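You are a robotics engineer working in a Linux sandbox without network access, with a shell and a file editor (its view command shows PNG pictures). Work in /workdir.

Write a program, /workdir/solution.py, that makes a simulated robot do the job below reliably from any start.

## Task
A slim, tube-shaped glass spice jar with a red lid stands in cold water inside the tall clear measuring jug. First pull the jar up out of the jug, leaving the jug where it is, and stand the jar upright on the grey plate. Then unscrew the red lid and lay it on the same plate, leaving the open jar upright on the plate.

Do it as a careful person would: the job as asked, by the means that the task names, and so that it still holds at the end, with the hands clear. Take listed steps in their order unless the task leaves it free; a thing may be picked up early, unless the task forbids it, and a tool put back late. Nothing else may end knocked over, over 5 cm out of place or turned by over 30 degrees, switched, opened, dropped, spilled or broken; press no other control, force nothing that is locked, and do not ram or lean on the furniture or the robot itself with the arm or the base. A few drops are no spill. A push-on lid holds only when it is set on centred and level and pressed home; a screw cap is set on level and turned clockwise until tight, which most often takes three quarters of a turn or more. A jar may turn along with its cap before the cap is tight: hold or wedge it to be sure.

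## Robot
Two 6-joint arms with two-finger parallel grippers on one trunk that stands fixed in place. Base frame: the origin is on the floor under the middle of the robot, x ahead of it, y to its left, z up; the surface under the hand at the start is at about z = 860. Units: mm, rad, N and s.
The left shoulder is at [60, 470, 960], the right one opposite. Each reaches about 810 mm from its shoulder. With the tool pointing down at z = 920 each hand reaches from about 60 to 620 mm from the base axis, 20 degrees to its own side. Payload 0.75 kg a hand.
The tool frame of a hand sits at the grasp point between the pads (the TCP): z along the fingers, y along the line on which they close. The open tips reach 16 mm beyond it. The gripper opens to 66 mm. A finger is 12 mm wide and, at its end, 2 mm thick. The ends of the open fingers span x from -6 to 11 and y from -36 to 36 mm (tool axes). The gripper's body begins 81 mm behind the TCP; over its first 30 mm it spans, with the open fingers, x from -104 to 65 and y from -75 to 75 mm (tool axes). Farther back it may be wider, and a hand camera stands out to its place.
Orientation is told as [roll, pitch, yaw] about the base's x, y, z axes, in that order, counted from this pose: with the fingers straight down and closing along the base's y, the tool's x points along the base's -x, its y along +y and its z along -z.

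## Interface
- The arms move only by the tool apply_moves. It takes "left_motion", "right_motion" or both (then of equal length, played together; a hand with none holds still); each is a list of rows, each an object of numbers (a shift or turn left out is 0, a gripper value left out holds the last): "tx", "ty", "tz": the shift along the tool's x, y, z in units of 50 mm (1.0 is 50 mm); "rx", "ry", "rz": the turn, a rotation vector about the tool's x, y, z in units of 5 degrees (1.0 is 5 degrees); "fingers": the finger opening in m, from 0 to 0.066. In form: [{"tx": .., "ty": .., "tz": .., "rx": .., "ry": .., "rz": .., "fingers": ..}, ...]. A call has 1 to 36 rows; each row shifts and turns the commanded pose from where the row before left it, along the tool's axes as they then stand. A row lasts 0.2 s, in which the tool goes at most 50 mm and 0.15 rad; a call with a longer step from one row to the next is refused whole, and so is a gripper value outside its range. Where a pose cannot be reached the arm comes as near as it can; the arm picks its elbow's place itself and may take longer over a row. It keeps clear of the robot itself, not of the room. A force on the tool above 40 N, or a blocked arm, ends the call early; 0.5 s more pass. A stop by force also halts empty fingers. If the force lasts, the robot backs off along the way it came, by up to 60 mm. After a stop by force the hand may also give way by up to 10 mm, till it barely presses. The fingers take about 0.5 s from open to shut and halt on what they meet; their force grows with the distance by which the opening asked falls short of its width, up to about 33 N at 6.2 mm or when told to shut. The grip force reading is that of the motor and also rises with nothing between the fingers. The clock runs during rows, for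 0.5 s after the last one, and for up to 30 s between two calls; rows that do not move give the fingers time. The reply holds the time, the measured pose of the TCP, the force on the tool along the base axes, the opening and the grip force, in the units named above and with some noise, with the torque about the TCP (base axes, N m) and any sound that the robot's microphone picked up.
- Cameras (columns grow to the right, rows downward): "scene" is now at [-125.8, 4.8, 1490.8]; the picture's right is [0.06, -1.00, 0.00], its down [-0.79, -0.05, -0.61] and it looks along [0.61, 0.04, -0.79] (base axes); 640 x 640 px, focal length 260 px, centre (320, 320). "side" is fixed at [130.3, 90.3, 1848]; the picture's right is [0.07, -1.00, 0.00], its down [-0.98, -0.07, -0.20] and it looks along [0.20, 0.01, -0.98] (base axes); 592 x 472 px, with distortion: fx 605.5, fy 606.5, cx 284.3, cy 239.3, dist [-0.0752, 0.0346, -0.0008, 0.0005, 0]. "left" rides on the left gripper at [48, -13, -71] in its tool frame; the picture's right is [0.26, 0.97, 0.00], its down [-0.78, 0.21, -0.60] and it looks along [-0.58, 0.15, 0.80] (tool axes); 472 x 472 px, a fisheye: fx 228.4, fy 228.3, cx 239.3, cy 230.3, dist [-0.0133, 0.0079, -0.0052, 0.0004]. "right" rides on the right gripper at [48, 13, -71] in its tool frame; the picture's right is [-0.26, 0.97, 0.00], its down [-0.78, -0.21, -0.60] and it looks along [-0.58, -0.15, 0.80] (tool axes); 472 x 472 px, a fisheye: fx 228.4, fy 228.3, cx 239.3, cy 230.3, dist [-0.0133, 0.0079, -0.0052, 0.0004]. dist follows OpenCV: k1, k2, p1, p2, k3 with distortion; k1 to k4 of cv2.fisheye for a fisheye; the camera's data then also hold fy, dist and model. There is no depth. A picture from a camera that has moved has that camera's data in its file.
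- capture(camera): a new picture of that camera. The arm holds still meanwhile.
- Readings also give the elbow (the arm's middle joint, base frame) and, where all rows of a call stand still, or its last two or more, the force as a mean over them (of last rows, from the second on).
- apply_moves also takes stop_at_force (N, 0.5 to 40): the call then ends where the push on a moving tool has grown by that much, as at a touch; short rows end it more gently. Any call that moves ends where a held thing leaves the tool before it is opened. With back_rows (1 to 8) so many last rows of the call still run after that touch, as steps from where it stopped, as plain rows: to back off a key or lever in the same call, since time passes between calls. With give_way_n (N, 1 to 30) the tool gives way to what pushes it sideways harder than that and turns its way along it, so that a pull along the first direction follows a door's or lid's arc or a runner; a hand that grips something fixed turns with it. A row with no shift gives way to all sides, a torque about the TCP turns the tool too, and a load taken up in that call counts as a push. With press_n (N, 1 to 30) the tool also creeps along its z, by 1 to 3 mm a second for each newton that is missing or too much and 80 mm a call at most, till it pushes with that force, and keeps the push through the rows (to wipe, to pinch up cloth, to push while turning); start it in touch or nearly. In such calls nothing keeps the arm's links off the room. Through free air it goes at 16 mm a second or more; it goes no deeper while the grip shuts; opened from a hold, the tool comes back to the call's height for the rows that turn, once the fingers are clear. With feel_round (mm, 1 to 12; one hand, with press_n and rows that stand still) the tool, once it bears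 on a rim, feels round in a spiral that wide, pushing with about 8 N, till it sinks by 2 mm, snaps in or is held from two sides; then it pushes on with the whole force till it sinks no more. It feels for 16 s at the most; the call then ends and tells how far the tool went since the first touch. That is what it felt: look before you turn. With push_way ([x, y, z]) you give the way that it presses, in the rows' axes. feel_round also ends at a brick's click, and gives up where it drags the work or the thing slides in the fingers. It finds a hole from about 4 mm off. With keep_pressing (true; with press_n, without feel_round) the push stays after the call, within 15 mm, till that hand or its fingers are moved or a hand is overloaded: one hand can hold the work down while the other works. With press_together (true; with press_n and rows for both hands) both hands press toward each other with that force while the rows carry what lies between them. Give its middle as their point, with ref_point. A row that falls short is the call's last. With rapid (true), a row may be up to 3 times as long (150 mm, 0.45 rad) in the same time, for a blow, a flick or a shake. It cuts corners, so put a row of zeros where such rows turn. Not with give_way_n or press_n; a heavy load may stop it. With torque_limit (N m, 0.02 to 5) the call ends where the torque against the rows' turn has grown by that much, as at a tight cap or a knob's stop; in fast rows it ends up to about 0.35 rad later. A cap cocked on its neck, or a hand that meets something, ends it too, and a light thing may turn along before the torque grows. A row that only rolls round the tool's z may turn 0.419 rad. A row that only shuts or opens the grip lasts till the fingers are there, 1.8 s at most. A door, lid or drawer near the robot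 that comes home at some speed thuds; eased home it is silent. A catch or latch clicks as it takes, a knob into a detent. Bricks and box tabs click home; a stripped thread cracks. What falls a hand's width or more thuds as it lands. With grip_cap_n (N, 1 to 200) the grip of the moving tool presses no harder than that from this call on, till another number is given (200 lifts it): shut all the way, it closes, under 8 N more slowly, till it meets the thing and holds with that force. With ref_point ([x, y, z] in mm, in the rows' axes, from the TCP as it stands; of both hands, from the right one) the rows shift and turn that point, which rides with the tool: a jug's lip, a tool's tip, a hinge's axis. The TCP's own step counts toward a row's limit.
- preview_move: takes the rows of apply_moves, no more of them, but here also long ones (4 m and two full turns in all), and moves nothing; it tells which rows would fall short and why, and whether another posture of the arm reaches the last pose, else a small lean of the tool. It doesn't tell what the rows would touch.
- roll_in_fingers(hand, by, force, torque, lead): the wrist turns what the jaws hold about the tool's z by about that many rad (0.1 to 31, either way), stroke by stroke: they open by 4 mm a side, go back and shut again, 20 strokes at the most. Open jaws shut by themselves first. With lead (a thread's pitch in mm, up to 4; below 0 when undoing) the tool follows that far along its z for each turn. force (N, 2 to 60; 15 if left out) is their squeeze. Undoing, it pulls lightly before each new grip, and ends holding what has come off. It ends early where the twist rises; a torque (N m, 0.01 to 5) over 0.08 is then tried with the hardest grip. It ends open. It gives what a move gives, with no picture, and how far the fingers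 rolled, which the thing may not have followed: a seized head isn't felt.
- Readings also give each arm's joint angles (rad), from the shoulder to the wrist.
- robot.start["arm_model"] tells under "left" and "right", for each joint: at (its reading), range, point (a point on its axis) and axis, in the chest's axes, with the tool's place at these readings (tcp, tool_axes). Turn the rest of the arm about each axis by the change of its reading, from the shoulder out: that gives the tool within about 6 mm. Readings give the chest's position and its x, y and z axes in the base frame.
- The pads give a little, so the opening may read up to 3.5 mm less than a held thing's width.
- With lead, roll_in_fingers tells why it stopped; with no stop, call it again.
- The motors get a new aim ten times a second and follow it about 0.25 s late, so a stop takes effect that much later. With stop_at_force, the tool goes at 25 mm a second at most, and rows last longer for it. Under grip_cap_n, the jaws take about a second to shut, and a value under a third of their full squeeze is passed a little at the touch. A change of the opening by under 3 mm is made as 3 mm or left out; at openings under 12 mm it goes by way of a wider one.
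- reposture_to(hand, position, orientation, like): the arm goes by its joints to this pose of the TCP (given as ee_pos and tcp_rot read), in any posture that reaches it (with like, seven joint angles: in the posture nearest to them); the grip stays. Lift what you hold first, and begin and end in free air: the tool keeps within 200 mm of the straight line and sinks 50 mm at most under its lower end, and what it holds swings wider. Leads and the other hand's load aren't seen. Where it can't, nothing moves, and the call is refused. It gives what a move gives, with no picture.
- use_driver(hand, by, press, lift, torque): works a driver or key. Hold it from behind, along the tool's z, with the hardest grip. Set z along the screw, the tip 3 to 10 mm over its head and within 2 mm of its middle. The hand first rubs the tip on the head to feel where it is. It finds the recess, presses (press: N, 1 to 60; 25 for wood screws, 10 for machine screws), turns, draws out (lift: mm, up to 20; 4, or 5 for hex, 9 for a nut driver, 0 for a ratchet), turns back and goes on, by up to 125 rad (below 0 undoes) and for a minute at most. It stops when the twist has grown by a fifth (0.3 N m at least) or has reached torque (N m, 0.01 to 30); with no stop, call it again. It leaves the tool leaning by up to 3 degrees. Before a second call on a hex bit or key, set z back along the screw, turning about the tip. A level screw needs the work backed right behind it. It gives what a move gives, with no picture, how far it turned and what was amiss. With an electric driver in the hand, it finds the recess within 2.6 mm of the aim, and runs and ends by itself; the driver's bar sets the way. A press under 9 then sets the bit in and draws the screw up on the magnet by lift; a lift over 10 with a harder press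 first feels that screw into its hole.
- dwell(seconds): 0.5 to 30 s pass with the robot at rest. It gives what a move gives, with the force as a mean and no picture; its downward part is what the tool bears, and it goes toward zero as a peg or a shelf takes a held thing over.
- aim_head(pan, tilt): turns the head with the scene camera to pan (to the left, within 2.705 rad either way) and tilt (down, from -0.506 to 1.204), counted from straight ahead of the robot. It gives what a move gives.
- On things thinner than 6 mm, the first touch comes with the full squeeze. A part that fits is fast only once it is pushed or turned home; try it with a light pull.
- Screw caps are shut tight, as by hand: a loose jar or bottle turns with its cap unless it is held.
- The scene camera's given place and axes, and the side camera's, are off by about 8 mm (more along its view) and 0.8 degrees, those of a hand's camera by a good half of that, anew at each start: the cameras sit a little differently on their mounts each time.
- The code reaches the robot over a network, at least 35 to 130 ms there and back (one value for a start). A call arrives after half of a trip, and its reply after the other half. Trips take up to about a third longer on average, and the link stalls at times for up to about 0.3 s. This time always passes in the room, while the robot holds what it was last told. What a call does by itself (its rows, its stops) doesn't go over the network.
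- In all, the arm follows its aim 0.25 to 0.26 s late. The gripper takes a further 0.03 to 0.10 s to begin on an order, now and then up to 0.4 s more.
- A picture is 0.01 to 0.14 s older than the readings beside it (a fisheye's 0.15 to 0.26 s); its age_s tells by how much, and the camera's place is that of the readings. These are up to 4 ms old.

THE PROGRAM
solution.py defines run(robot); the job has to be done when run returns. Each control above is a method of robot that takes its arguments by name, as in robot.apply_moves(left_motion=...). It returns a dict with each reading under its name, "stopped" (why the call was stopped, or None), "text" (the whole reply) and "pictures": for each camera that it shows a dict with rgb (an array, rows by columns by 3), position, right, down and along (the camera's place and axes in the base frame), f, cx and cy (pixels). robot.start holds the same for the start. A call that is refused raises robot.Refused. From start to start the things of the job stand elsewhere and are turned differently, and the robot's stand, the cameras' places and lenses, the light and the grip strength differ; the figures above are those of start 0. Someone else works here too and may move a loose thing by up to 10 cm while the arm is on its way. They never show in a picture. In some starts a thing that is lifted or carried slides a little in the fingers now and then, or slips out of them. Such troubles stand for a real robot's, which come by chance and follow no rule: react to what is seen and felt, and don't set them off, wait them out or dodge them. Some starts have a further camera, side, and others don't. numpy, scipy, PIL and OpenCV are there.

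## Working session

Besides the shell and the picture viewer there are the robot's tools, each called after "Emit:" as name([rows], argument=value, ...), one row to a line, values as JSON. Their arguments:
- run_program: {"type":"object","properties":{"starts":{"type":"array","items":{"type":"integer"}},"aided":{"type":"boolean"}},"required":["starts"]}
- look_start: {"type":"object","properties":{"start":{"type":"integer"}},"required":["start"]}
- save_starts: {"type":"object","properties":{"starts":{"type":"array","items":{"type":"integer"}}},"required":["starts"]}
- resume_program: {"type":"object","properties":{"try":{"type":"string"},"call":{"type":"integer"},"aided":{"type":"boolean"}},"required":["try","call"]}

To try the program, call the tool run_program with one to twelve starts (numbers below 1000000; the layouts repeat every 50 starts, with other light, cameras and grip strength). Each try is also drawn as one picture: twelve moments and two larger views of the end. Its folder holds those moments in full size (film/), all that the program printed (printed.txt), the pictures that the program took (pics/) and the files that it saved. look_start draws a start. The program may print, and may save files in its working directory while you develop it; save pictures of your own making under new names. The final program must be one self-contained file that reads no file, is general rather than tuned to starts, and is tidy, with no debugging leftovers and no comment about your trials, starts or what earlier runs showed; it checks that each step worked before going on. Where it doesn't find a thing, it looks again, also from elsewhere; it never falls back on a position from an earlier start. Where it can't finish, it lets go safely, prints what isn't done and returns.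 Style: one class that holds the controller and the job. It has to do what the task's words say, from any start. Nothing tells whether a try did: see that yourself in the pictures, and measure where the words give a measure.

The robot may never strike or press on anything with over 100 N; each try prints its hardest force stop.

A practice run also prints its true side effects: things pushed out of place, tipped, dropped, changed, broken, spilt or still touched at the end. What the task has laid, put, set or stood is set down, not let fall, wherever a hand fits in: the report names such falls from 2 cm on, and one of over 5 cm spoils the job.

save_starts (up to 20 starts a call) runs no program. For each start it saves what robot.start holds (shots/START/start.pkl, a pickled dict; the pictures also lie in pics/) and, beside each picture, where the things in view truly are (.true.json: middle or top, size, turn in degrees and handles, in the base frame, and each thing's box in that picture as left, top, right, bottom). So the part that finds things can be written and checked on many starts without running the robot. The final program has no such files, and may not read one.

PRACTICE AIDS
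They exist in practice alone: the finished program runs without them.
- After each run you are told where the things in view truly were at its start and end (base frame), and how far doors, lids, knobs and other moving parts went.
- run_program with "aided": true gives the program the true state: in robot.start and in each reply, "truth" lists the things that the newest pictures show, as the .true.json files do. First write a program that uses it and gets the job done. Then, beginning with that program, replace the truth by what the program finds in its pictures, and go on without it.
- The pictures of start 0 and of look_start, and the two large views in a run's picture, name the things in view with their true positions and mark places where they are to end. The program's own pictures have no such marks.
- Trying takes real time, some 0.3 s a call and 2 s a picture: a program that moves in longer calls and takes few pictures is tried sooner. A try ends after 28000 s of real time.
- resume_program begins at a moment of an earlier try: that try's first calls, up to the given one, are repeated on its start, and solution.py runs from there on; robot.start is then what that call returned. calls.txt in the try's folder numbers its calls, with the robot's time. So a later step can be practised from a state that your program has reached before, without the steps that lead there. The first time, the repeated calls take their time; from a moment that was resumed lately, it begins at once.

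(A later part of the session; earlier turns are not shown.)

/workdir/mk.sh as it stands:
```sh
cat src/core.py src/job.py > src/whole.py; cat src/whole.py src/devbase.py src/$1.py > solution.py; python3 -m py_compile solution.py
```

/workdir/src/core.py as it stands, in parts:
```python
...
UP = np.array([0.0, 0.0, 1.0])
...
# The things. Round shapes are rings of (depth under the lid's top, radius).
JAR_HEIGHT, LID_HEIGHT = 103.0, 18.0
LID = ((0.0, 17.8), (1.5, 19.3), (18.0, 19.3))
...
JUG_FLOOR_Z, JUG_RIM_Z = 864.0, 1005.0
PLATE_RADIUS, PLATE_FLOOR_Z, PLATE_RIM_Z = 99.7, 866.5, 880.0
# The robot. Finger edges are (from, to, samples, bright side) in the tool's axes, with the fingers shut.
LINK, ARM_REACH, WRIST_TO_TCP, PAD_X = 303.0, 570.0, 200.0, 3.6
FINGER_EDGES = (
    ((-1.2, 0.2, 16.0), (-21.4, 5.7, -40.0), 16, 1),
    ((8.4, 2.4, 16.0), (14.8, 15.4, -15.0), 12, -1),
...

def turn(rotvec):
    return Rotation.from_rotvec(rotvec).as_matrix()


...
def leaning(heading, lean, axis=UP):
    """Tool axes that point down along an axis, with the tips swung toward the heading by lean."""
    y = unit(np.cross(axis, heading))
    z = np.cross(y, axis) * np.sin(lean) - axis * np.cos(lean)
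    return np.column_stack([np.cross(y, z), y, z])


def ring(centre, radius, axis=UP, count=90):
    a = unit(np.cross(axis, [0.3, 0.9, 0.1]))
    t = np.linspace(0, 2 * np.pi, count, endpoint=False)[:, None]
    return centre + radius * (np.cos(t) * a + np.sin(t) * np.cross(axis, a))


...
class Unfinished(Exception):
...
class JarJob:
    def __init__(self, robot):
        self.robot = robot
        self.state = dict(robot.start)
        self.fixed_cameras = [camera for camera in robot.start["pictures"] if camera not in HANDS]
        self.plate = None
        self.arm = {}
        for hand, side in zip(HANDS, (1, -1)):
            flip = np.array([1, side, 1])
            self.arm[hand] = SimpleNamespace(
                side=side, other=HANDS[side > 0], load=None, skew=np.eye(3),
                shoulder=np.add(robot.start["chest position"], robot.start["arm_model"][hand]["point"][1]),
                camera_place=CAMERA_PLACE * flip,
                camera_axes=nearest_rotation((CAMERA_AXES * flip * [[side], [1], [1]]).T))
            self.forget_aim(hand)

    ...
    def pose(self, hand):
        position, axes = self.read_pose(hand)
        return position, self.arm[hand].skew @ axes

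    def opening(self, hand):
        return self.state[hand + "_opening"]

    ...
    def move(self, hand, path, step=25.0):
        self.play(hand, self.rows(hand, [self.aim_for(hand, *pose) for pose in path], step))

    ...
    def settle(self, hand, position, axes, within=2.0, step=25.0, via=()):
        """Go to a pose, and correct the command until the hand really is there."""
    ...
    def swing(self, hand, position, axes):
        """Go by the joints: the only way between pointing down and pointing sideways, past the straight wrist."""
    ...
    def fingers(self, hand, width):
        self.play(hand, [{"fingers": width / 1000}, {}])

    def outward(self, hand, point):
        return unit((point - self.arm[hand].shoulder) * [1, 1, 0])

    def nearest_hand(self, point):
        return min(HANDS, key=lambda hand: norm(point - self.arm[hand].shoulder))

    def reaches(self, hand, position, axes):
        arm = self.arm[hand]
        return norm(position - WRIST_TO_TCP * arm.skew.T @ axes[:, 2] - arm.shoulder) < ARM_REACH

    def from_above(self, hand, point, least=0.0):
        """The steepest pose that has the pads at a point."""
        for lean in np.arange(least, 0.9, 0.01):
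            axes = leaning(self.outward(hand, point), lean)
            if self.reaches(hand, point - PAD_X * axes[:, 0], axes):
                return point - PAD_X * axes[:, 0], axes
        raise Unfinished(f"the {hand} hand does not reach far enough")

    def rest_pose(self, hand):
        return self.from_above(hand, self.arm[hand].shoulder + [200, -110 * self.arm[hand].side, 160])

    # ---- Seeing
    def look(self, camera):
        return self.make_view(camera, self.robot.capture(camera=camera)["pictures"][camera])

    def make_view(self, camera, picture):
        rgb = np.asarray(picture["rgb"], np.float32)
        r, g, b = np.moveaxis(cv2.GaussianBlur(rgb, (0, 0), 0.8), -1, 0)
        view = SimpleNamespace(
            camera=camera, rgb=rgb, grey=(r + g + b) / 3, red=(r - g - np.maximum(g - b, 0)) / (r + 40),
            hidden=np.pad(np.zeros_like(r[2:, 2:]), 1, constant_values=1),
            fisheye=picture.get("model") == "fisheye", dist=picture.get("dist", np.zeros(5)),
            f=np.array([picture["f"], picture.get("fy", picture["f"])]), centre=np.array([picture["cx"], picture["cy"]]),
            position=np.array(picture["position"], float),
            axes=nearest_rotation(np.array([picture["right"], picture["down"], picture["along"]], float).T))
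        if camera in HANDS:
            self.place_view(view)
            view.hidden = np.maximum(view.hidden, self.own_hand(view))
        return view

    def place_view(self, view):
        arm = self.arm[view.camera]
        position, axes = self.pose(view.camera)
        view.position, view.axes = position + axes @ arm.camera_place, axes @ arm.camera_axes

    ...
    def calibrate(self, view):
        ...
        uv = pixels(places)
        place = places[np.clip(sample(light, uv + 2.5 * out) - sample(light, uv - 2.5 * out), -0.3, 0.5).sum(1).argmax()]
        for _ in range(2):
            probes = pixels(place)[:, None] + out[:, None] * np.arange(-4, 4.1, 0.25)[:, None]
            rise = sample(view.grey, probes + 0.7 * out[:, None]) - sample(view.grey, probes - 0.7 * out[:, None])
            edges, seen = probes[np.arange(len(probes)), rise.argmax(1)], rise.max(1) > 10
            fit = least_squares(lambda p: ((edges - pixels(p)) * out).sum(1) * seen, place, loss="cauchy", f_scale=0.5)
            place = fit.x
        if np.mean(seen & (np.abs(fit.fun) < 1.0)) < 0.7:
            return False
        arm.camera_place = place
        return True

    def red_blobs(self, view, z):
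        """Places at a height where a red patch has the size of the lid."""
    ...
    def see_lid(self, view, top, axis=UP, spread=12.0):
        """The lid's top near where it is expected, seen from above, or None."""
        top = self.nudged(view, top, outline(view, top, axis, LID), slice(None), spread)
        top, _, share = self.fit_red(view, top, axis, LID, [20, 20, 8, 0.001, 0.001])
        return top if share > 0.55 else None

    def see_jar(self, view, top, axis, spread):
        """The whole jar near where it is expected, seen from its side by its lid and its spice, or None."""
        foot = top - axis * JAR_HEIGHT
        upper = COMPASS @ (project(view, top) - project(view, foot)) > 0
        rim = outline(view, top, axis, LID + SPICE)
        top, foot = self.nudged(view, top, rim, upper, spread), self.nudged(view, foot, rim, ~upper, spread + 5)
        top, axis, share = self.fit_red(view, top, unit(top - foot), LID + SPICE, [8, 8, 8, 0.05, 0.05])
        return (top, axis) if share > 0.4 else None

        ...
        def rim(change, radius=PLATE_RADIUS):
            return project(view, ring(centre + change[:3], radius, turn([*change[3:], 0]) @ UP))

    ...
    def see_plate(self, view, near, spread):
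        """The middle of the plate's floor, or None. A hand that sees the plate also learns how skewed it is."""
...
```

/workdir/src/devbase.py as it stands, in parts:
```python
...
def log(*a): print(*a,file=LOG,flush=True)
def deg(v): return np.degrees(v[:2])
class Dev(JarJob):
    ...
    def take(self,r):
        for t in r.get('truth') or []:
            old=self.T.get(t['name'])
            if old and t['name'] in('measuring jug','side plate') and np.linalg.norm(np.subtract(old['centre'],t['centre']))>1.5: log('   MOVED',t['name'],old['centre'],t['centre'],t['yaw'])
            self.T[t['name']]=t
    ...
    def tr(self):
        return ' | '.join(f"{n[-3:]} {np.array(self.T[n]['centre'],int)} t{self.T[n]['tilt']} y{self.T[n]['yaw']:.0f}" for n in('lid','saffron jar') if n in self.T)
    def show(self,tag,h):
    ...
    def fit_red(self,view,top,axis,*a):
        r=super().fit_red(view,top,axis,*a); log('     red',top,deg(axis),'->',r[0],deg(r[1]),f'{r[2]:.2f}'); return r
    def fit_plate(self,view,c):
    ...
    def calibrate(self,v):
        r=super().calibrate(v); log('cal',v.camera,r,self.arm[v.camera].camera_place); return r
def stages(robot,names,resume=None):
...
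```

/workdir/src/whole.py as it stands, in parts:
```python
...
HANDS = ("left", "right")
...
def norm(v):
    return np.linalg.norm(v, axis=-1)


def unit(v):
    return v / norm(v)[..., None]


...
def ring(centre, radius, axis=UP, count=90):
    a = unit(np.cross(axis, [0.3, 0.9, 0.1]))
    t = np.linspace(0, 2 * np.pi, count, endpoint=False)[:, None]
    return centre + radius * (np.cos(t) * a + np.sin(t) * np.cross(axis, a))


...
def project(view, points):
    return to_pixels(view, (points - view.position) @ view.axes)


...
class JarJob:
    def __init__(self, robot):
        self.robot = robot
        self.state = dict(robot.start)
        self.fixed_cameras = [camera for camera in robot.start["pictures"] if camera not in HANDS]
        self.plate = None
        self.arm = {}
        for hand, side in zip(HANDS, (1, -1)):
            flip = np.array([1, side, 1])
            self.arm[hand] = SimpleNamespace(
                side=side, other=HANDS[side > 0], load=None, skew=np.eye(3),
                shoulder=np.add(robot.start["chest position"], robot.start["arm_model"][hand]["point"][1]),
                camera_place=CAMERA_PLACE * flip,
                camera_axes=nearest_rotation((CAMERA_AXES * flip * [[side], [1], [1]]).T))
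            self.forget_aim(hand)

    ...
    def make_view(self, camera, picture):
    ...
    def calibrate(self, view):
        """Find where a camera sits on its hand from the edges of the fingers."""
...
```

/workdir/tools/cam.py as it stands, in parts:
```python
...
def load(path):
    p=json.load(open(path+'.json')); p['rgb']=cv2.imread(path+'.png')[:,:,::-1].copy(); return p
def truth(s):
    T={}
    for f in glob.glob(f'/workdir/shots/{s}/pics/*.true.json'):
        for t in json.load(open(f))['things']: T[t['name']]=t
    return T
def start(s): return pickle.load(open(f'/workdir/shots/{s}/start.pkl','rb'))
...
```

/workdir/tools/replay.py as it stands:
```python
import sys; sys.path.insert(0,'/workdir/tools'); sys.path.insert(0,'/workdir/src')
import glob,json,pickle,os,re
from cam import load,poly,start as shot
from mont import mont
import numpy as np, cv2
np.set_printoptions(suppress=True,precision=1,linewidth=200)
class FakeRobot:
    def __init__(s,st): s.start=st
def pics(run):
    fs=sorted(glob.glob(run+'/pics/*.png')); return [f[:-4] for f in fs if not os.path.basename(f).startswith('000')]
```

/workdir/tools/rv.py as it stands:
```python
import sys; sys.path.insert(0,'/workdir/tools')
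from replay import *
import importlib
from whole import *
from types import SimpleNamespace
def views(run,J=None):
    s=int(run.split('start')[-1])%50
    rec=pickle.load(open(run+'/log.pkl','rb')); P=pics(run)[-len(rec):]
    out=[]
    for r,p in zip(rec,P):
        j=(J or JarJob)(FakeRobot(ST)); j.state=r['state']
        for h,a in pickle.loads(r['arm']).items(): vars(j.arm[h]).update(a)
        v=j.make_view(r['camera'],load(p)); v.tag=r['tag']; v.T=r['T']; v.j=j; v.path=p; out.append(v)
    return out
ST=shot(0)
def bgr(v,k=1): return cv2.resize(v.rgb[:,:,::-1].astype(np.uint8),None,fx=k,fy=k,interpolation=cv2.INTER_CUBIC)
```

View /workdir/out/m.png

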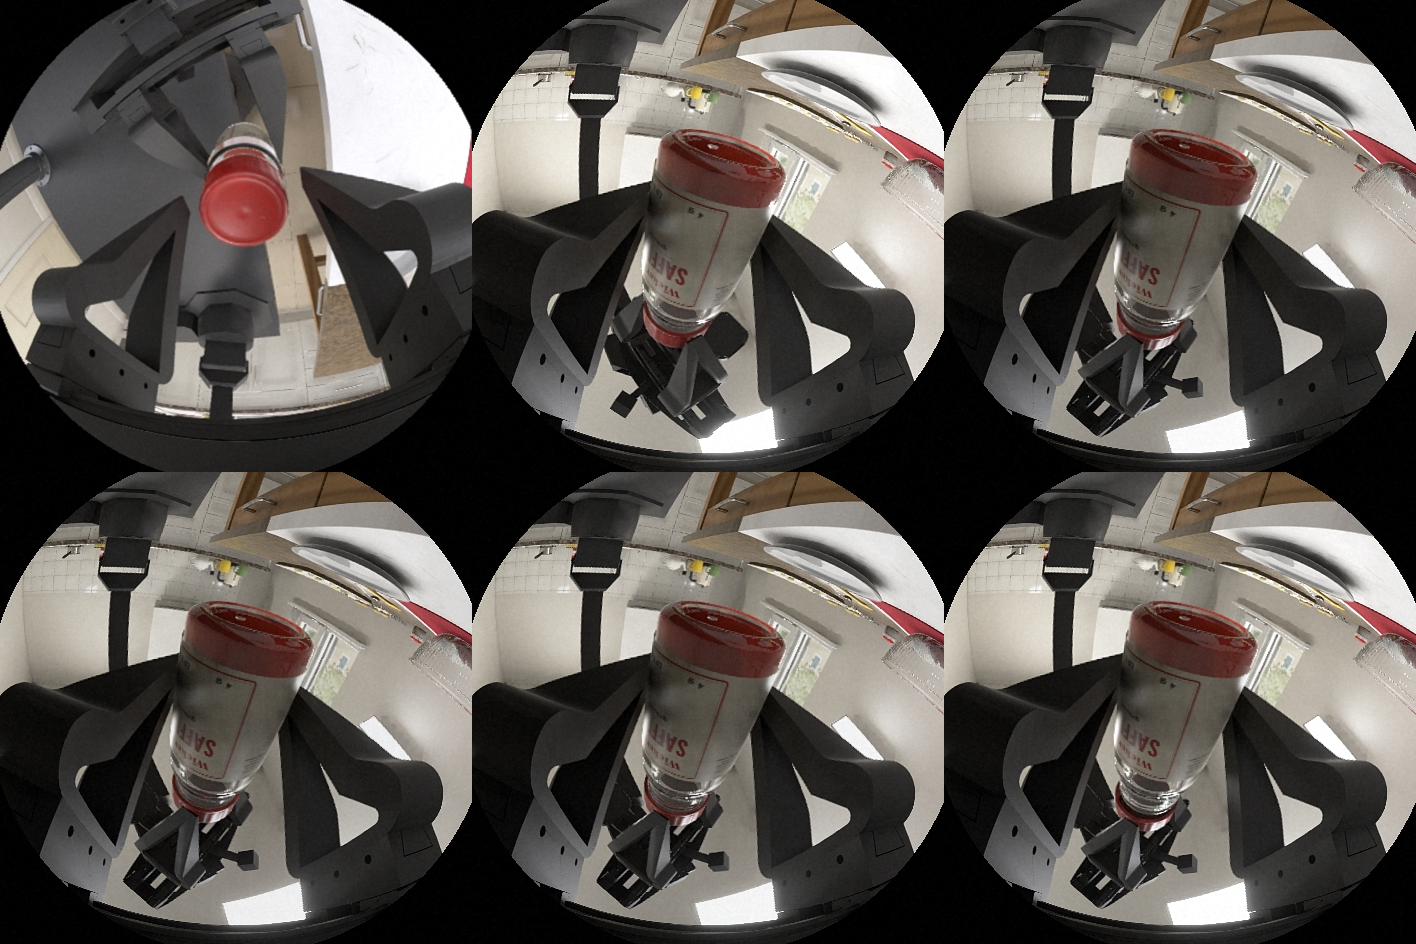

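```bash
cd /workdir && cat > /tmp/a.py <<'E'
import sys; sys.path.insert(0,'/workdir/tools')
from rv import *
from cam import truth
bad=[]
for s in range(40):
    st=shot(s); j=JarJob(FakeRobot(st)); T=truth(s)
    r=[j.calibrate(j.make_view(h,st['pictures'][h])) for h in HANDS]
    T={t['name']:t for t in T} if isinstance(T,list) else T
    jug,pl=T['measuring jug'],T['side plate']; lid=T.get('lid') or T.get('saffron jar')
    print(s,r,list(st['pictures']),'jug',jug['centre'],jug['yaw'],'lid',lid['centre'],'plate',pl['centre'],round(np.linalg.norm(np.subtract(lid['centre'],pl['centre'])[:2])))
E
python3 /tmp/a.py; cat > /tmp/b.py <<'E'
import sys; sys.path.insert(0,'/workdir/tools')
from rv import *
V=views('runs/010_start4')
v=V[22]; j=v.j
top,axis=np.array([167.9,-66.9,1052.6]),unit(np.array([np.radians(-1.8),np.radians(-2.7),1]))
im=bgr(v,3)
for d,r in ((0,19.3),(18,19.3),(25,21.5),(30,21.5),(35,21.5),(86,21),(100,20.5)):
    uv=project(v,ring(top-axis*d,r,axis))*3+1
    for p in uv[::2]: cv2.circle(im,tuple(p.astype(int)),1,(0,255,0),-1)
cv2.imwrite('out/m.png',im[350:1100,400:1100])
E
python3 /tmp/b.py
```

```text
0 [True, True] ['scene', 'right', 'left', 'side'] jug [396.0, 200.0, 932.0] 0.0 lid [381.0, 200.0, 958.0] plate [384.0, -5.0, 870.0] 205
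1 [True, True] ['scene', 'right', 'left', 'side'] jug [455.0, 190.0, 932.0] 0.0 lid [440.0, 190.0, 958.0] plate [394.0, -65.0, 870.0] 259
2 [True, True] ['scene', 'right', 'left', 'side'] jug [505.0, 214.0, 932.0] 0.0 lid [490.0, 214.0, 958.0] plate [459.0, 11.0, 870.0] 205
3 [True, True] ['scene', 'right', 'left', 'side'] jug [455.0, 66.0, 932.0] 0.0 lid [440.0, 66.0, 958.0] plate [437.0, -189.0, 870.0] 255
4 [True, True] ['scene', 'right', 'left', 'side'] jug [455.0, 104.0, 932.0] 0.0 lid [440.0, 104.0, 958.0] plate [408.0, -278.0, 870.0] 383
5 [True, True] ['scene', 'right', 'left', 'side'] jug [423.0, 100.0, 932.0] 0.0 lid [408.0, 100.0, 958.0] plate [427.0, -252.0, 870.0] 353
6 [True, True] ['scene', 'right', 'left', 'side'] jug [505.0, 117.0, 932.0] 0.0 lid [490.0, 117.0, 958.0] plate [449.0, -134.0, 870.0] 254
7 [True, True] ['scene', 'right', 'left', 'side'] jug [455.0, 187.0, 932.0] 0.0 lid [440.0, 187.0, 958.0] plate [422.0, -123.0, 870.0] 311
8 [True, True] ['scene', 'right', 'left', 'side'] jug [455.0, 59.0, 932.0] 0.0 lid [440.0, 59.0, 958.0] plate [387.0, -175.0, 870.0] 240
9 [True, True] ['scene', 'right', 'left', 'side'] jug [411.0, 150.0, 932.0] 0.0 lid [396.0, 150.0, 958.0] plate [456.0, -32.0, 870.0] 192
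10 [True, True] ['scene', 'right', 'left', 'side'] jug [455.0, 191.0, 932.0] 0.0 lid [440.0, 191.0, 958.0] plate [407.0, -157.0, 870.0] 350
11 [True, True] ['scene', 'right', 'left', 'side'] jug [455.0, 62.0, 932.0] 0.0 lid [440.0, 62.0, 958.0] plate [398.0, -212.0, 870.0] 277
12 [True, True] ['scene', 'right', 'left', 'side'] jug [447.0, 100.0, 932.0] 0.0 lid [432.0, 100.0, 958.0] plate [476.0, -135.0, 870.0] 239
13 [True, True] ['scene', 'right', 'left', 'side'] jug [476.0, 150.0, 932.0] 0.0 lid [461.0, 150.0, 958.0] plate [457.0, -247.0, 870.0] 397
14 [True, True] ['scene', 'right', 'left', 'side'] jug [505.0, 260.0, 932.0] 0.0 lid [490.0, 260.0, 958.0] plate [460.0, -139.0, 870.0] 400
15 [True, True] ['scene', 'right', 'left', 'side'] jug [453.0, 100.0, 932.0] 0.0 lid [438.0, 100.0, 958.0] plate [461.0, -244.0, 870.0] 345
16 [True, True] ['scene', 'right', 'left', 'side'] jug [405.0, 134.0, 932.0] 0.0 lid [390.0, 134.0, 958.0] plate [373.0, -119.0, 870.0] 254
17 [True, True] ['scene', 'right', 'left', 'side'] jug [505.0, 250.0, 932.0] 0.0 lid [490.0, 250.0, 958.0] plate [457.0, -13.0, 870.0] 265
18 [True, True] ['scene', 'right', 'left', 'side'] jug [405.0, 142.0, 932.0] 0.0 lid [390.0, 142.0, 958.0] plate [384.0, -233.0, 870.0] 375
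19 [True, True] ['scene', 'right', 'left', 'side'] jug [423.0, 150.0, 932.0] 0.0 lid [408.0, 150.0, 958.0] plate [380.0, -232.0, 870.0] 383
20 [True, True] ['scene', 'right', 'left', 'side'] jug [410.0, 200.0, 932.0] 0.0 lid [395.0, 200.0, 958.0] plate [405.0, -124.0, 870.0] 324
21 [True, True] ['scene', 'right', 'left', 'side'] jug [405.0, 82.0, 932.0] 0.0 lid [390.0, 82.0, 958.0] plate [328.0, -228.0, 870.0] 316
22 [True, True] ['scene', 'right', 'left', 'side'] jug [425.0, 150.0, 932.0] 0.0 lid [410.0, 150.0, 958.0] plate [401.0, -50.0, 870.0] 200
23 [True, True] ['scene', 'right', 'left', 'side'] jug [455.0, 65.0, 932.0] 0.0 lid [440.0, 65.0, 958.0] plate [387.0, -154.0, 870.0] 225
24 [True, True] ['scene', 'right', 'left', 'side'] jug [455.0, 113.0, 932.0] 0.0 lid [440.0, 113.0, 958.0] plate [402.0, -158.0, 870.0] 274
25 [True, True] ['scene', 'right', 'left', 'side'] jug [446.0, 150.0, 932.0] 0.0 lid [431.0, 150.0, 958.0] plate [463.0, -55.0, 870.0] 207
26 [True, True] ['scene', 'right', 'left', 'side'] jug [405.0, 243.0, 932.0] 0.0 lid [390.0, 243.0, 958.0] plate [378.0, 46.0, 870.0] 197
27 [False, True] ['scene', 'right', 'left', 'side'] jug [455.0, 84.0, 932.0] 0.0 lid [440.0, 84.0, 958.0] plate [421.0, -270.0, 870.0] 355
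28 [True, True] ['scene', 'right', 'left', 'side'] jug [455.0, 255.0, 932.0] 0.0 lid [440.0, 255.0, 958.0] plate [404.0, 40.0, 870.0] 218
29 [True, True] ['scene', 'right', 'left', 'side'] jug [455.0, 148.0, 932.0] 0.0 lid [440.0, 148.0, 958.0] plate [456.0, -95.0, 870.0] 244
30 [True, True] ['scene', 'right', 'left', 'side'] jug [455.0, 261.0, 932.0] 0.0 lid [440.0, 261.0, 958.0] plate [387.0, -113.0, 870.0] 378
31 [True, True] ['scene', 'right', 'left', 'side'] jug [505.0, 166.0, 932.0] 0.0 lid [490.0, 166.0, 958.0] plate [455.0, -47.0, 870.0] 216
32 [True, True] ['scene', 'right', 'left', 'side'] jug [455.0, 118.0, 932.0] 0.0 lid [440.0, 118.0, 958.0] plate [416.0, -208.0, 870.0] 327
33 [True, True] ['scene', 'right', 'left', 'side'] jug [455.0, 153.0, 932.0] 0.0 lid [440.0, 153.0, 958.0] plate [399.0, -61.0, 870.0] 218
34 [True, True] ['scene', 'right', 'left', 'side'] jug [505.0, 136.0, 932.0] 0.0 lid [490.0, 136.0, 958.0] plate [424.0, -144.0, 870.0] 288
35 [True, True] ['scene', 'right', 'left', 'side'] jug [405.0, 101.0, 932.0] 0.0 lid [390.0, 101.0, 958.0] plate [365.0, -250.0, 870.0] 352
36 [True, True] ['scene', 'right', 'left', 'side'] jug [455.0, 78.0, 932.0] 0.0 lid [440.0, 78.0, 958.0] plate [438.0, -150.0, 870.0] 228
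37 [True, True] ['scene', 'right', 'left', 'side'] jug [367.0, 150.0, 932.0] 0.0 lid [352.0, 150.0, 958.0] plate [408.0, -146.0, 870.0] 301
38 [False, True] ['scene', 'right', 'left', 'side'] jug [455.0, 116.0, 932.0] 0.0 lid [440.0, 116.0, 958.0] plate [426.0, -213.0, 870.0] 329
39 [False, True] ['scene', 'right', 'left', 'side'] jug [455.0, 44.0, 932.0] 0.0 lid [440.0, 44.0, 958.0] plate [402.0, -346.0, 870.0] 392
```

View /workdir/out/m.png

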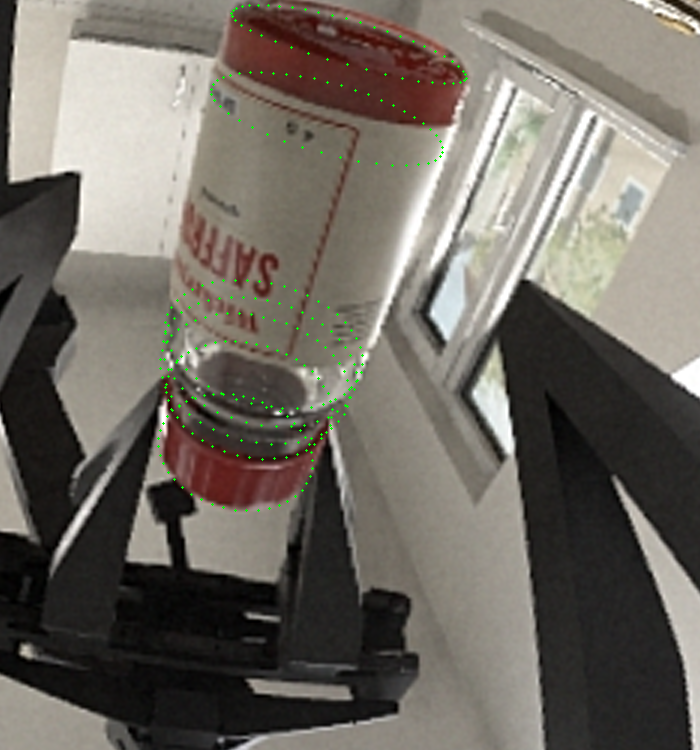

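```bash
cd /workdir && cp src/job.py src/job_old.py && cp src/core.py src/core_v2.py && python3 - <<'E'
import re
s=open('src/core.py').read()
def rep(a,b):
    global s
    assert s.count(a)==1,a
    s=s.replace(a,b)
rep('''        self.plate = None
        self.arm = {}
''','''        self.plate = self.jar = self.seat = self.worker = self.holder = None
        self.lid_off = False
        self.arm = {}
''')
rep('''side=side, other=HANDS[side > 0], load=None, skew=np.eye(3),''','''side=side, other=HANDS[side > 0], load=None, load_height=None, skew=np.eye(3), calibrated=False,''')
rep('''    def from_above(self, hand, point, least=0.0):
        """The steepest pose that has the pads at a point."""
        for lean in np.arange(least, 0.9, 0.01):
            axes = leaning(self.outward(hand, point), lean)
            if self.reaches(hand, point - PAD_X * axes[:, 0], axes):
                return point - PAD_X * axes[:, 0], axes
        raise Unfinished(f"the {hand} hand does not reach far enough")

    def rest_pose(self, hand):
        return self.from_above(hand, self.arm[hand].shoulder + [200, -110 * self.arm[hand].side, 160])
''','''    def sideways(self, hand):
        return self.pose(hand)[1][2, 2] > -0.5

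    def lean_for(self, hand, point, least=0.0):
        """How far the hand must lean to reach a point from above."""
        for lean in np.arange(least, 1.0, 0.01):
            if self.reaches(hand, *pads_at(point, leaning(self.outward(hand, point), lean))):
                return lean
        raise Unfinished(f"the {hand} hand does not reach far enough")

    def from_above(self, hand, point, least=0.0):
        return pads_at(point, leaning(self.outward(hand, point), self.lean_for(hand, point, least)))

    def rest_pose(self, hand):
        return self.from_above(hand, self.arm[hand].shoulder + [200, -110 * self.arm[hand].side, 160])

    def turning_pose(self, hand, toward):
        return self.from_above(hand, self.arm[hand].shoulder + self.outward(hand, toward) * 270 + UP * 150)

    def rise(self, hand):
        """Draw a hand that points down straight up, off what is between its fingers and out of the jug."""
        position, axes = self.pose(hand)
        heights = np.linspace(position[2] + 50, max(position[2] + 50, JUG_RIM_Z + 60), 3)
        lean = np.arccos(min(-axes[2, 2], 1.0))
        path = [self.from_above(hand, np.array([*position[:2], z]) + PAD_X * axes[:, 0], lean) for z in heights]
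        self.move(hand, [(position + UP * 25, axes)] + path, 15.0)

    def back_off(self, hand):
        """Draw a hand that points sideways back, off what is between its fingers."""
        position, axes = self.pose(hand)
        back = np.clip(norm((position - self.arm[hand].shoulder)[:2]) - 320, 0, 100) * self.outward(hand, position)
        self.move(hand, [(position + UP * 8, axes), (position - back + UP * 25, axes)], 15.0)

    def withdraw(self, hand):
        """Take an empty hand to its place of rest."""
        if self.sideways(hand):
            self.back_off(hand)
            position, axes = self.pose(hand)
            self.move(hand, [(np.array([*position[:2], 1035]), axes)], 15.0)
            self.swing(hand, *self.turning_pose(hand, position))
        elif self.pose(hand)[0][2] < 1090:
            self.rise(hand)
        self.move(hand, [self.rest_pose(hand)], 35.0)
''')
rep('''def ring(centre,''','''def pads_at(point, axes):
    return point - PAD_X * axes[:, 0], axes


def ring(centre,''')
rep('''        if camera in HANDS:
            self.place_view(view)
''','''        if camera in HANDS:
            if not self.arm[camera].calibrated and not self.arm[camera].load:
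                self.calibrate(view)
            self.place_view(view)
''')
rep('''        if np.mean(seen & (np.abs(fit.fun) < 1.0)) < 0.7:
            return False
        arm.camera_place = place
        return True
''','''        if np.mean(seen & (np.abs(fit.fun) < 1.0)) > 0.7:
            arm.camera_place, arm.calibrated = place, True
''')
rep('''    def see_jar(self,''','''    def see_lids(self, view, z):
        """The tops of all lids at a height that a hand could reach, those that a hand reaches easily first."""
        tops = [self.see_lid(view, blob) for blob in self.red_blobs(view, z)]
        tops = [(norm((top - self.arm[self.nearest_hand(top)].shoulder)[:2]), top) for top in tops if top is not None]
        return [top for distance, top in sorted(tops, key=lambda entry: entry[0]) if distance < 720]

    def see_jar(self,''')
open('src/core.py','w').write(s)
E
cat > src/job.py <<'E'

    def survey(self):
        """Views of the counter: from the fixed cameras, then from the free hands at several places."""
        for camera in self.fixed_cameras:
            yield self.look(camera)
        for x, y in ((340, 220), (340, 40), (430, 130)):
            for hand in HANDS:
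                point = np.array([x, y * self.arm[hand].side, 1150.0])
                if not self.arm[hand].load and norm((point - self.pose(self.arm[hand].other)[0])[:2]) > 220:
                    self.withdraw(hand)
                    self.settle(hand, *self.from_above(hand, point), within=10, step=35.0)
                    view = self.look(hand)
                    self.withdraw(hand)
                    yield view

    def find_plate(self):
        for view in self.survey():
            plate = self.see_plate(view, np.array([430, 0, 0.0]), 480)
            if plate is not None:
                self.plate = plate
                return
        raise Unfinished("the plate is not found")

    def hover(self, hand, point):
        """A view of a point from above, with the hand clear of the jug and the jar."""
        above = np.array([*point[:2], JUG_RIM_Z + 72])
        self.settle(hand, *self.from_above(hand, above), within=8, step=35.0)
        return self.look(hand)

    def find_lid(self, z):
        """Bring the nearest free hand over the lid, whose top is at a height: that hand and the lid's top."""
        for view in self.survey():
            for guess in self.see_lids(view, z):
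                hand = self.worker if self.lid_off else self.nearest_hand(guess)
                top = nearest(self.see_lids(self.hover(hand, guess), z), guess, 150)
                if top is not None:
                    return hand, top
                self.withdraw(hand)
        raise Unfinished("the lid is not found")

    # ---- Holding

    def gripping(self, hand):
        return 28 < self.opening(hand) < 46

    def grip(self, hand, top, axis, height=JAR_HEIGHT):
        self.fingers(hand, 0)
        if not self.gripping(hand):
            raise Unfinished(f"the {hand} hand has no grip")
        self.arm[hand].load_height = height
        self.note_load(hand, top, axis)

    def note_load(self, hand, top, axis):
        position, axes = self.pose(hand)
        self.arm[hand].load = axes.T @ (top - position), axes.T @ axis

    def held(self, hand):
        position, axes = self.pose(hand)
        top, axis = self.arm[hand].load
        return position + axes @ top, axes @ axis

    def let_go(self, hand, width=66):
        self.arm[hand].load = None
        self.fingers(hand, width)

    def check_lid(self, hand, view):
        """Make sure that the lid is in the hand, and note where it has slid to."""
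        top, axis = self.held(hand)
        top = self.see_lid(view, top, axis)
        if top is None:
            raise Unfinished(f"the lid is not seen in the {hand} hand")
        self.note_load(hand, top, axis)

    def check_jar(self, hand):
        """Note where the jar has slid to in a hand that holds it from the side."""
        seen = self.see_jar(self.look(hand), *self.held(hand), 10.0)
        if seen:
            self.note_load(hand, *seen)

    def carrying(self, hand, foot, heading=None):
        """The pose that has the load's foot at a place: upright, or tilted no more than the arm's reach needs."""
        arm, out = self.arm[hand], self.outward(hand, foot)
        top, axis = arm.load
        upright = leaning(out if heading is None else heading, 0) @ leaning(np.cross([0, 1, 0], axis), 0, axis).T
        for tilt in np.arange(0, 0.9, 0.01):
            axes = turn(np.cross(out, UP) * tilt) @ upright
            position = foot - axes @ (top - axis * arm.load_height)
            if self.reaches(hand, position, axes):
                return position, axes
        raise Unfinished(f"the {hand} hand does not reach far enough")

    def foot(self, hand):
        top, axis = self.held(hand)
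        return top - axis * self.arm[hand].load_height

    def carry(self, hand, foot, within=8.0):
        """Carry the load to a place, staying at its height for as long as the arm is not stretched."""
        base = self.arm[hand].shoulder * [1, 1, 0]
        near = base + self.outward(hand, foot) * min(norm((foot - base)[:2]), 470) + UP * max(self.foot(hand)[2], foot[2])
        self.settle(hand, *self.carrying(hand, foot), within, via=[self.carrying(hand, near)])

    def lift(self, hand):
        """Raise the load straight up until its foot is above the jug's rim."""
        foot = self.foot(hand)
        path = [self.carrying(hand, foot + UP * share * (CARRY_Z - foot[2])) for share in (0.15, 0.45, 0.75, 1)]
        self.settle(hand, *path[-1], within=10, step=15.0, via=path[:-1])

    def close_in(self, hand, top, axis, pose_at, stages):
        """Lower the open fingers round the lid, aiming anew from a picture at each stage. Gives the lid's top."""
        for height, within, width in stages:
            for _ in range(3):
                self.settle(hand, *pose_at(top + axis * height), within, 20.0 if height > 60 else 10.0)
                if abs(self.opening(hand) - width) > 3:
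                    self.fingers(hand, width)
                expected, top = top, self.see_lid(self.look(hand), top, axis)
                if top is None:
                    raise Unfinished("the lid is not where it was")
                if norm(top - expected) < max(7, height / 5):
                    break
        return top

    def pick_up(self, hand, top, least_lean, height=JAR_HEIGHT):
        """Take the jar, or the loose lid, by the lid from above and lift it."""
        stages = ((68, 5, 53), (26, 3, 53), (20, 2, 48), (4, 2, 48))
        top = self.close_in(hand, top, UP, lambda point: self.from_above(hand, point, least_lean), stages)
        self.grip(hand, top, UP, height)
        self.lift(hand)
        self.check_lid(hand, self.look(hand))

    def share(self, giver, height, pitch):
        """Hold the jar before the chest, and let the other hand grip its body from the side."""
        hand = self.arm[giver].other
        foot = np.array([200, 60 * self.arm[giver].side, 957.0])
        heading = -self.outward(hand, foot)
        self.settle(giver, *self.carrying(giver, foot, heading), within=5, via=[self.carrying(giver, foot + UP * 80, heading)])
        self.check_lid(giver, self.look(giver))
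        top, axis = self.held(giver)

        def grip_pose(back):
            point = top - axis * (JAR_HEIGHT - height)
            axes = leaning(self.outward(hand, point), np.pi / 2 - pitch, axis)
            return point - axes @ [PAD_X, 0, back], axes

        self.arm[hand].skew = np.eye(3)
        self.move(hand, [self.turning_pose(hand, top)], 35.0)
        self.swing(hand, *grip_pose(115))
        for back, within, spread in ((85, 5, 30.0), (45, 2, 10.0)):
            self.settle(hand, *grip_pose(back), within, 15.0)
            seen = self.see_jar(self.look(hand), top, axis, spread)
            if seen is None:
                raise Unfinished(f"the {hand} hand does not see the jar")
            top, axis = seen
        self.settle(hand, *grip_pose(0), step=12.0)
        self.grip(hand, top, axis)

    def set_down(self, hand, spot):
        """Lower the load until the plate holds it up, and let go."""
        position, axes = self.carrying(hand, spot)
        for depth in (7, 15, 23, 31):
            self.move(hand, [(position - UP * depth, axes)], 4.0)
            short = self.pose(hand)[0][2] - (position[2] - depth)
            if short > 6:
                self.move(hand, [(position + UP * (short - depth - 2), axes)], 4.0)
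                self.let_go(hand)
                return
        raise Unfinished("the plate is not felt")

    def place_from_above(self, hand, choose_spot):
        """Set the load down on the plate, at the spot that choose_spot picks from a view of it."""
        arm = self.arm[hand]
        self.carry(hand, self.plate - self.outward(hand, self.plate) * 40 + UP * (183 - arm.load_height))
        spot = None
        for _ in range(4):
            view = self.look(hand)
            plate = self.see_plate(view, self.plate, 130)
            if plate is None:
                raise Unfinished("the plate is not where it was")
            self.plate, aimed_at = plate, spot
            spot = choose_spot(view)
            self.settle(hand, *self.carrying(hand, spot + UP * 28), step=15.0)
            if aimed_at is not None and norm(spot - aimed_at) < 12:
                return self.set_down(hand, spot)
        raise Unfinished("the plate does not keep still")

    def place_from_side(self, hand):
        """Stand the jar on the middle of the plate, steered by a fixed camera that sees both."""
        for camera in self.fixed_cameras:
            sight = np.array(self.robot.start["pictures"][camera]["position"]) - self.plate
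            self.carry(hand, self.plate + sight / sight[2] * (JAR_HEIGHT + 45) - UP * JAR_HEIGHT)
            self.check_jar(hand)
            view, top = self.look(camera), self.held(hand)[0]
            plate, lid = self.see_plate(view, self.plate, 130), nearest(self.red_blobs(view, top[2]), top, 75)
            if plate is not None and lid is not None:
                break
        else:
            raise Unfinished("no camera sees both the jar and the plate")
        for _ in range(3):
            self.plate, spot = plate, plate + top - lid
            self.settle(hand, *self.carrying(hand, spot + UP * 28), within=3, step=15.0)
            plate = self.see_plate(self.look(camera), plate, 130)
            if plate is None or norm(plate - self.plate) < 12:
                return self.set_down(hand, spot)
        raise Unfinished("the plate does not keep still")

    def inspect(self, hand, height):
        """Look at the plate from above: the view, and the top of the lid that is expected at a height over it."""
        view = self.hover(hand, self.plate)
        plate = self.see_plate(view, self.plate, 130)
        if plate is None:
            raise Unfinished("the plate is not where it was")
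        self.plate = plate
        top = nearest(self.see_lids(view, plate[2] + height), plate, 48)
        if top is None:
            raise Unfinished("the lid is not seen over the plate's floor")
        return view, top

    # ---- The job

    def lean_for_plate(self, hand):
        return self.lean_for(hand, self.plate + self.outward(hand, self.plate) * 35 + UP * 85)

    def stand_jar(self):
        """Pull the jar out of the jug and stand it on the plate, by way of the other hand if the plate is too far."""
        hand = next((hand for hand in HANDS if self.arm[hand].load), None)
        if hand is None:
            self.find_plate()
            hand, top = self.find_lid(JUG_FLOOR_Z + JAR_HEIGHT)
            on_plate = norm((top - self.plate)[:2]) < PLATE_RADIUS + 30
            self.pick_up(hand, top, self.lean_for_plate(hand) if on_plate else 0.13)
        self.find_plate()
        axes = self.carrying(hand, self.plate)[1] if norm(self.plate - self.arm[hand].shoulder) < 660 else None
        if not self.sideways(hand) and axes is not None and (axes @ self.arm[hand].load[1])[2] > np.cos(0.06):
            self.place_from_above(hand, lambda view: self.plate - self.outward(hand, self.plate) * 10)
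        else:
            if not self.sideways(hand):
                self.share(hand, height=57, pitch=0.27)
                self.let_go(hand)
                self.withdraw(hand)
                hand = self.arm[hand].other
            self.place_from_side(hand)
        self.withdraw(hand)
        self.worker = self.nearest_hand(self.plate)
        self.holder = self.arm[self.worker].other
        self.jar = self.inspect(self.worker, JAR_HEIGHT)[1]

    def hold_jar(self):
        """Get the jar into the holder's hand, and note how the worker can take it back from there."""
        worker, holder = self.worker, self.holder
        if not self.arm[holder].load:
            if not self.arm[worker].load:
                top, self.jar = self.jar, None
                if top is None:
                    top = self.find_lid(PLATE_FLOOR_Z + JAR_HEIGHT)[1]
                self.pick_up(worker, top, self.lean_for_plate(worker))
            self.share(worker, height=30, pitch=0.03)
        if self.arm[worker].load:
            (top, axis), axes = self.held(worker), self.pose(worker)[1]
            self.seat = SimpleNamespace(offset=top - self.held(holder)[0], axis=axis, axes=axes)
            self.let_go(worker, 56)
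        self.close_in_on_seat(lambda point: pads_at(point, self.seat.axes), ((10, 2, 56),))
        self.seat.offset = self.top - self.held(holder)[0]

    def close_in_on_seat(self, pose_at, stages):
        top = self.held(self.holder)[0] + self.seat.offset
        self.top = self.close_in(self.worker, top, self.seat.axis, pose_at, stages)

    def unscrew(self):
        """Turn the lid in long strokes of the wrist until a light pull parts it from the jar."""
        worker, holder, axis = self.worker, self.holder, self.seat.axis
        for _ in range(4):
            top = self.held(holder)[0] + self.seat.offset
            square = leaning(self.outward(worker, top), 0, axis)
            wound = square @ turn([0, 0, STROKE / 2])
            self.move(worker, [(top + axis * 30, self.pose(worker)[1]), (top + axis * 30, square), (top + axis * 30, wound)])
            self.close_in_on_seat(lambda point: (point, wound), ((20, 2, 56), (3, 2, 56)))
            self.grip(worker, self.top, axis, LID_HEIGHT)
            position, axes = self.pose(worker)
            rise = axis * THREAD_PITCH * STROKE / (2 * np.pi)
            path = [(position + rise * share, axes @ turn([0, 0, -STROKE * share])) for share in (0.25, 0.5, 0.75, 1)]
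            self.move(worker, path)
            position, axes = path[-1]
            gap = (self.held(worker)[0] - self.held(holder)[0]) @ axis
            self.move(worker, [(position + axis * 14, axes)], 3.0)
            if (self.held(worker)[0] - self.held(holder)[0]) @ axis - gap > 8:
                self.lid_off = True
                self.move(worker, [(position + axis * 40, axes), (position + axis * 40, square)], 10.0)
                return self.check_lid(worker, self.look(worker))
            self.move(worker, [(position, axes)], 5.0)
            self.let_go(worker, 56)
        raise Unfinished("the lid does not come off")

    def lay_lid(self):
        hand = self.worker
        self.find_plate()
        if not self.arm[hand].load:
            self.pick_up(*self.find_lid(PLATE_FLOOR_Z + LID_HEIGHT), 0.0, LID_HEIGHT)
        self.place_from_above(hand, lambda view: self.plate - self.outward(hand, self.plate) * 32)
        self.rise(hand)
        self.inspect(hand, LID_HEIGHT)

    def beside_lid(self, view):
        lid = nearest(self.see_lids(view, self.plate[2] + LID_HEIGHT), self.plate, 70)
        if lid is None:
            raise Unfinished("the lid is not seen on the plate")
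        lid[2] = self.plate[2]
        return lid + 58 * unit(self.plate - lid + 5 * self.outward(self.worker, lid))

    def stand_open_jar(self):
        worker, holder = self.worker, self.holder
        if not self.arm[worker].load:
            top, axis = self.held(holder)[0] + self.seat.offset, self.seat.axis
            self.fingers(worker, 66)
            self.settle(worker, *pads_at(top + axis * 25, self.seat.axes), via=[pads_at(top + axis * 70, self.seat.axes)])
            self.settle(worker, *pads_at(top - axis * 30, self.seat.axes), step=10.0)
            self.look(worker)
            self.grip(worker, top, axis)
        if self.arm[holder].load:
            self.let_go(holder)
            self.back_off(holder)
            self.lift(worker)
            self.withdraw(holder)
        self.place_from_above(worker, self.beside_lid)
        self.rise(worker)
        self.inspect(worker, LID_HEIGHT)

    def prepare(self):
        for hand in HANDS:
            self.make_view(hand, self.robot.start["pictures"][hand])
            self.withdraw(hand)

    def finish(self):
        self.withdraw(self.worker)
        for camera in self.fixed_cameras:
            self.look(camera)
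E
python3 - <<'E'
s=open('/workdir/src/core.py').read()
def rep(a,b):
    global s
    assert s.count(a)==1,a
    s=s.replace(a,b)
rep('''JAR_HEIGHT, LID_HEIGHT = 103.0, 18.0''','''JAR_HEIGHT, LID_HEIGHT, THREAD_PITCH = 103.0, 18.0, 4.0''')
rep('''PAD_X = 303.0, 570.0, 200.0, 3.6
''','''PAD_X = 303.0, 570.0, 200.0, 3.6
CARRY_Z, STROKE = JUG_RIM_Z + 28, 5.5
''')
rep('''def turn(rotvec):''','''def nearest(points, place, within):
    """The point that lies nearest to a place as seen from above, or None."""
    close = [point for point in points if norm((point - place)[:2]) < within]
    return min(close, key=lambda point: norm((point - place)[:2]), default=None)


def turn(rotvec):''')
open('/workdir/src/core.py','w').write(s)
s=open('/workdir/src/devbase.py').read()
rep('''        r=super().calibrate(v); log('cal',v.camera,r,self.arm[v.camera].camera_place); return r''','''        super().calibrate(v); log('cal',v.camera,self.arm[v.camera].calibrated,self.arm[v.camera].camera_place)''')
rep('''log('     red',top,deg(axis),'->',r[0],deg(r[1]),f'{r[2]:.2f}')''','''log('     red',view.camera,top,deg(axis),'->',r[0],deg(r[1]),f'{r[2]:.2f}')''')
open('/workdir/src/devbase.py','w').write(s)
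E
cat > src/exp7.py <<'E'
def run(robot):
    j=stages(robot,'prepare stand_jar hold_jar unscrew lay_lid stand_open_jar finish'.split())
E
sh mk.sh exp7
```

```text
(no output)
```

Emit:
run_program(starts=[7,0,2], aided=true)

```text
start 7: the program ran to its end; ended at 255 s after 132 calls; force stops 0; side effects: saffron jar is still touched; saffron jar does not stay where it was left; picture: runs/012_start7/film.png
truly, at the start (base frame, mm): saffron jar middle [440.0, 187.0, 914.0], turned -90.0 degrees; side plate middle [422.0, -123.0, 870.0], turned 96.0 degrees; lid middle [440.0, 187.0, 958.0], turned -90.0 degrees; measuring jug middle [455.0, 187.0, 932.0], turned 0.0 degrees; dish of chopped pistachios middle [650.0, 250.0, 875.0], turned -90.0 degrees; pestle middle [630.0, 487.0, 879.0], turned -82.0 degrees; utensil drawer middle [513.0, 110.0, 742.0], slid to 0.0 (shut 0.0, open 340.0); ramekin of semolina middle [770.0, 260.0, 883.0], turned -90.0 degrees
truly, at the end (base frame, mm): saffron jar middle [401.0, -148.0, 989.0], turned 173.0 degrees; side plate middle [422.0, -123.0, 870.0], turned 96.0 degrees; lid middle [399.0, -140.0, 875.0], turned -10.0 degrees; measuring jug middle [455.0, 187.0, 932.0], turned 0.0 degrees; mixing bowl middle [750.0, -150.0, 919.0], turned -90.0 degrees; pinch bowl middle [713.0, 39.0, 881.0], turned -90.0 degrees; utensil drawer middle [513.0, 110.0, 742.0], slid to 0.0 (shut 0.0, open 340.0); spatula middle [680.0, -435.0, 864.0], turned -8.0 degrees; place mat middle [810.0, -166.0, 861.0], its own corners [[570.0, 1.0, 862.0], [570.0, -332.0, 862.0], [1050.0, -332.0, 862.0], [1050.0, 1.0, 862.0]], 100% lying open
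truly, parts that move: utensil drawer slides from 0 (shut) to 340 (open) mm: 0 at the start, 0 to 0 on the way, 0 at the end
UNFINISHED stand_open_jar Unfinished('the lid is not seen on the plate')

start 0: the program ran to its end; ended at 222 s after 120 calls; force stops 0; side effects: none; picture: runs/012_start0/film.png
truly, at the start (base frame, mm): saffron jar middle [381.0, 200.0, 914.0], turned -90.0 degrees; side plate middle [384.0, -5.0, 870.0], turned 97.0 degrees; lid middle [381.0, 200.0, 958.0], turned -90.0 degrees; measuring jug middle [396.0, 200.0, 932.0], turned 0.0 degrees; pestle middle [571.0, 500.0, 879.0], turned -82.0 degrees; linen drawer middle [513.0, -520.0, 742.0], slid to 0.0 (shut 0.0, open 340.0); dish of chopped pistachios middle [650.0, 300.0, 875.0], turned -90.0 degrees; spatula middle [680.0, -385.0, 864.0], turned -8.0 degrees; teaspoon middle [690.0, -445.0, 867.0], turned -5.0 degrees; nankhatai round middle [650.0, -705.0, 873.0], turned 10.0 degrees; utensil drawer middle [513.0, 160.0, 742.0], slid to 0.0 (shut 0.0, open 340.0); ramekin of semolina middle [770.0, 310.0, 883.0], turned -90.0 degrees; pinch bowl middle [713.0, 89.0, 881.0], turned -90.0 degrees
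truly, at the end (base frame, mm): saffron jar middle [403.0, 25.0, 916.0], turned -105.0 degrees; side plate middle [384.0, -5.0, 870.0], turned 97.0 degrees; measuring jug middle [396.0, 200.0, 932.0], turned 0.0 degrees; pestle middle [571.0, 500.0, 879.0], turned -82.0 degrees; lid middle [369.0, -32.0, 875.0], turned 87.0 degrees
truly, parts that move: linen drawer slides from 0 (shut) to 340 (open) mm: 0 at the start, 0 to 0 on the way, 0 at the end; utensil drawer slides from 0 (shut) to 340 (open) mm: 0 at the start, 0 to 0 on the way, 0 at the end

start 2: the program ran to its end; ended at 196 s after 105 calls; force stops 0; side effects: saffron jar is still touched; picture: runs/012_start2/film.png
truly, at the start (base frame, mm): saffron jar middle [490.0, 214.0, 914.0], turned -90.0 degrees; side plate middle [459.0, 11.0, 870.0], turned 11.0 degrees; lid middle [490.0, 214.0, 958.0], turned -90.0 degrees; measuring jug middle [505.0, 214.0, 932.0], turned 0.0 degrees; linen drawer middle [563.0, -570.0, 742.0], slid to 0.0 (shut 0.0, open 340.0); spatula middle [730.0, -435.0, 864.0], turned -8.0 degrees; dish of chopped pistachios middle [700.0, 250.0, 875.0], turned -90.0 degrees; teaspoon middle [740.0, -495.0, 867.0], turned -5.0 degrees; utensil drawer middle [563.0, 110.0, 742.0], slid to 0.0 (shut 0.0, open 340.0); nankhatai round middle [700.0, -755.0, 873.0], turned 10.0 degrees; pestle middle [680.0, 514.0, 879.0], turned -82.0 degrees
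truly, at the end (base frame, mm): saffron jar middle [197.0, -65.0, 1002.0], turned -133.0 degrees; side plate middle [459.0, 11.0, 870.0], turned 11.0 degrees; lid middle [437.0, -14.0, 875.0], turned 1.0 degrees; measuring jug middle [505.0, 214.0, 932.0], turned 0.0 degrees; pinch bowl middle [763.0, 39.0, 881.0], turned -90.0 degrees; utensil drawer middle [563.0, 110.0, 742.0], slid to 0.0 (shut 0.0, open 340.0); dish of chopped pistachios middle [700.0, 250.0, 875.0], turned -90.0 degrees; mixing bowl middle [800.0, -150.0, 919.0], turned -90.0 degrees; fluted ramekin middle [837.0, 70.0, 879.0], turned -90.0 degrees
truly, parts that move: linen drawer slides from 0 (shut) to 340 (open) mm: 0 at the start, 0 to 0 on the way, 0 at the end; utensil drawer slides from 0 (shut) to 340 (open) mm: 0 at the start, 0 to 0 on the way, 0 at the end
UNFINISHED lay_lid Unfinished("the lid is not seen over the plate's floor")
```

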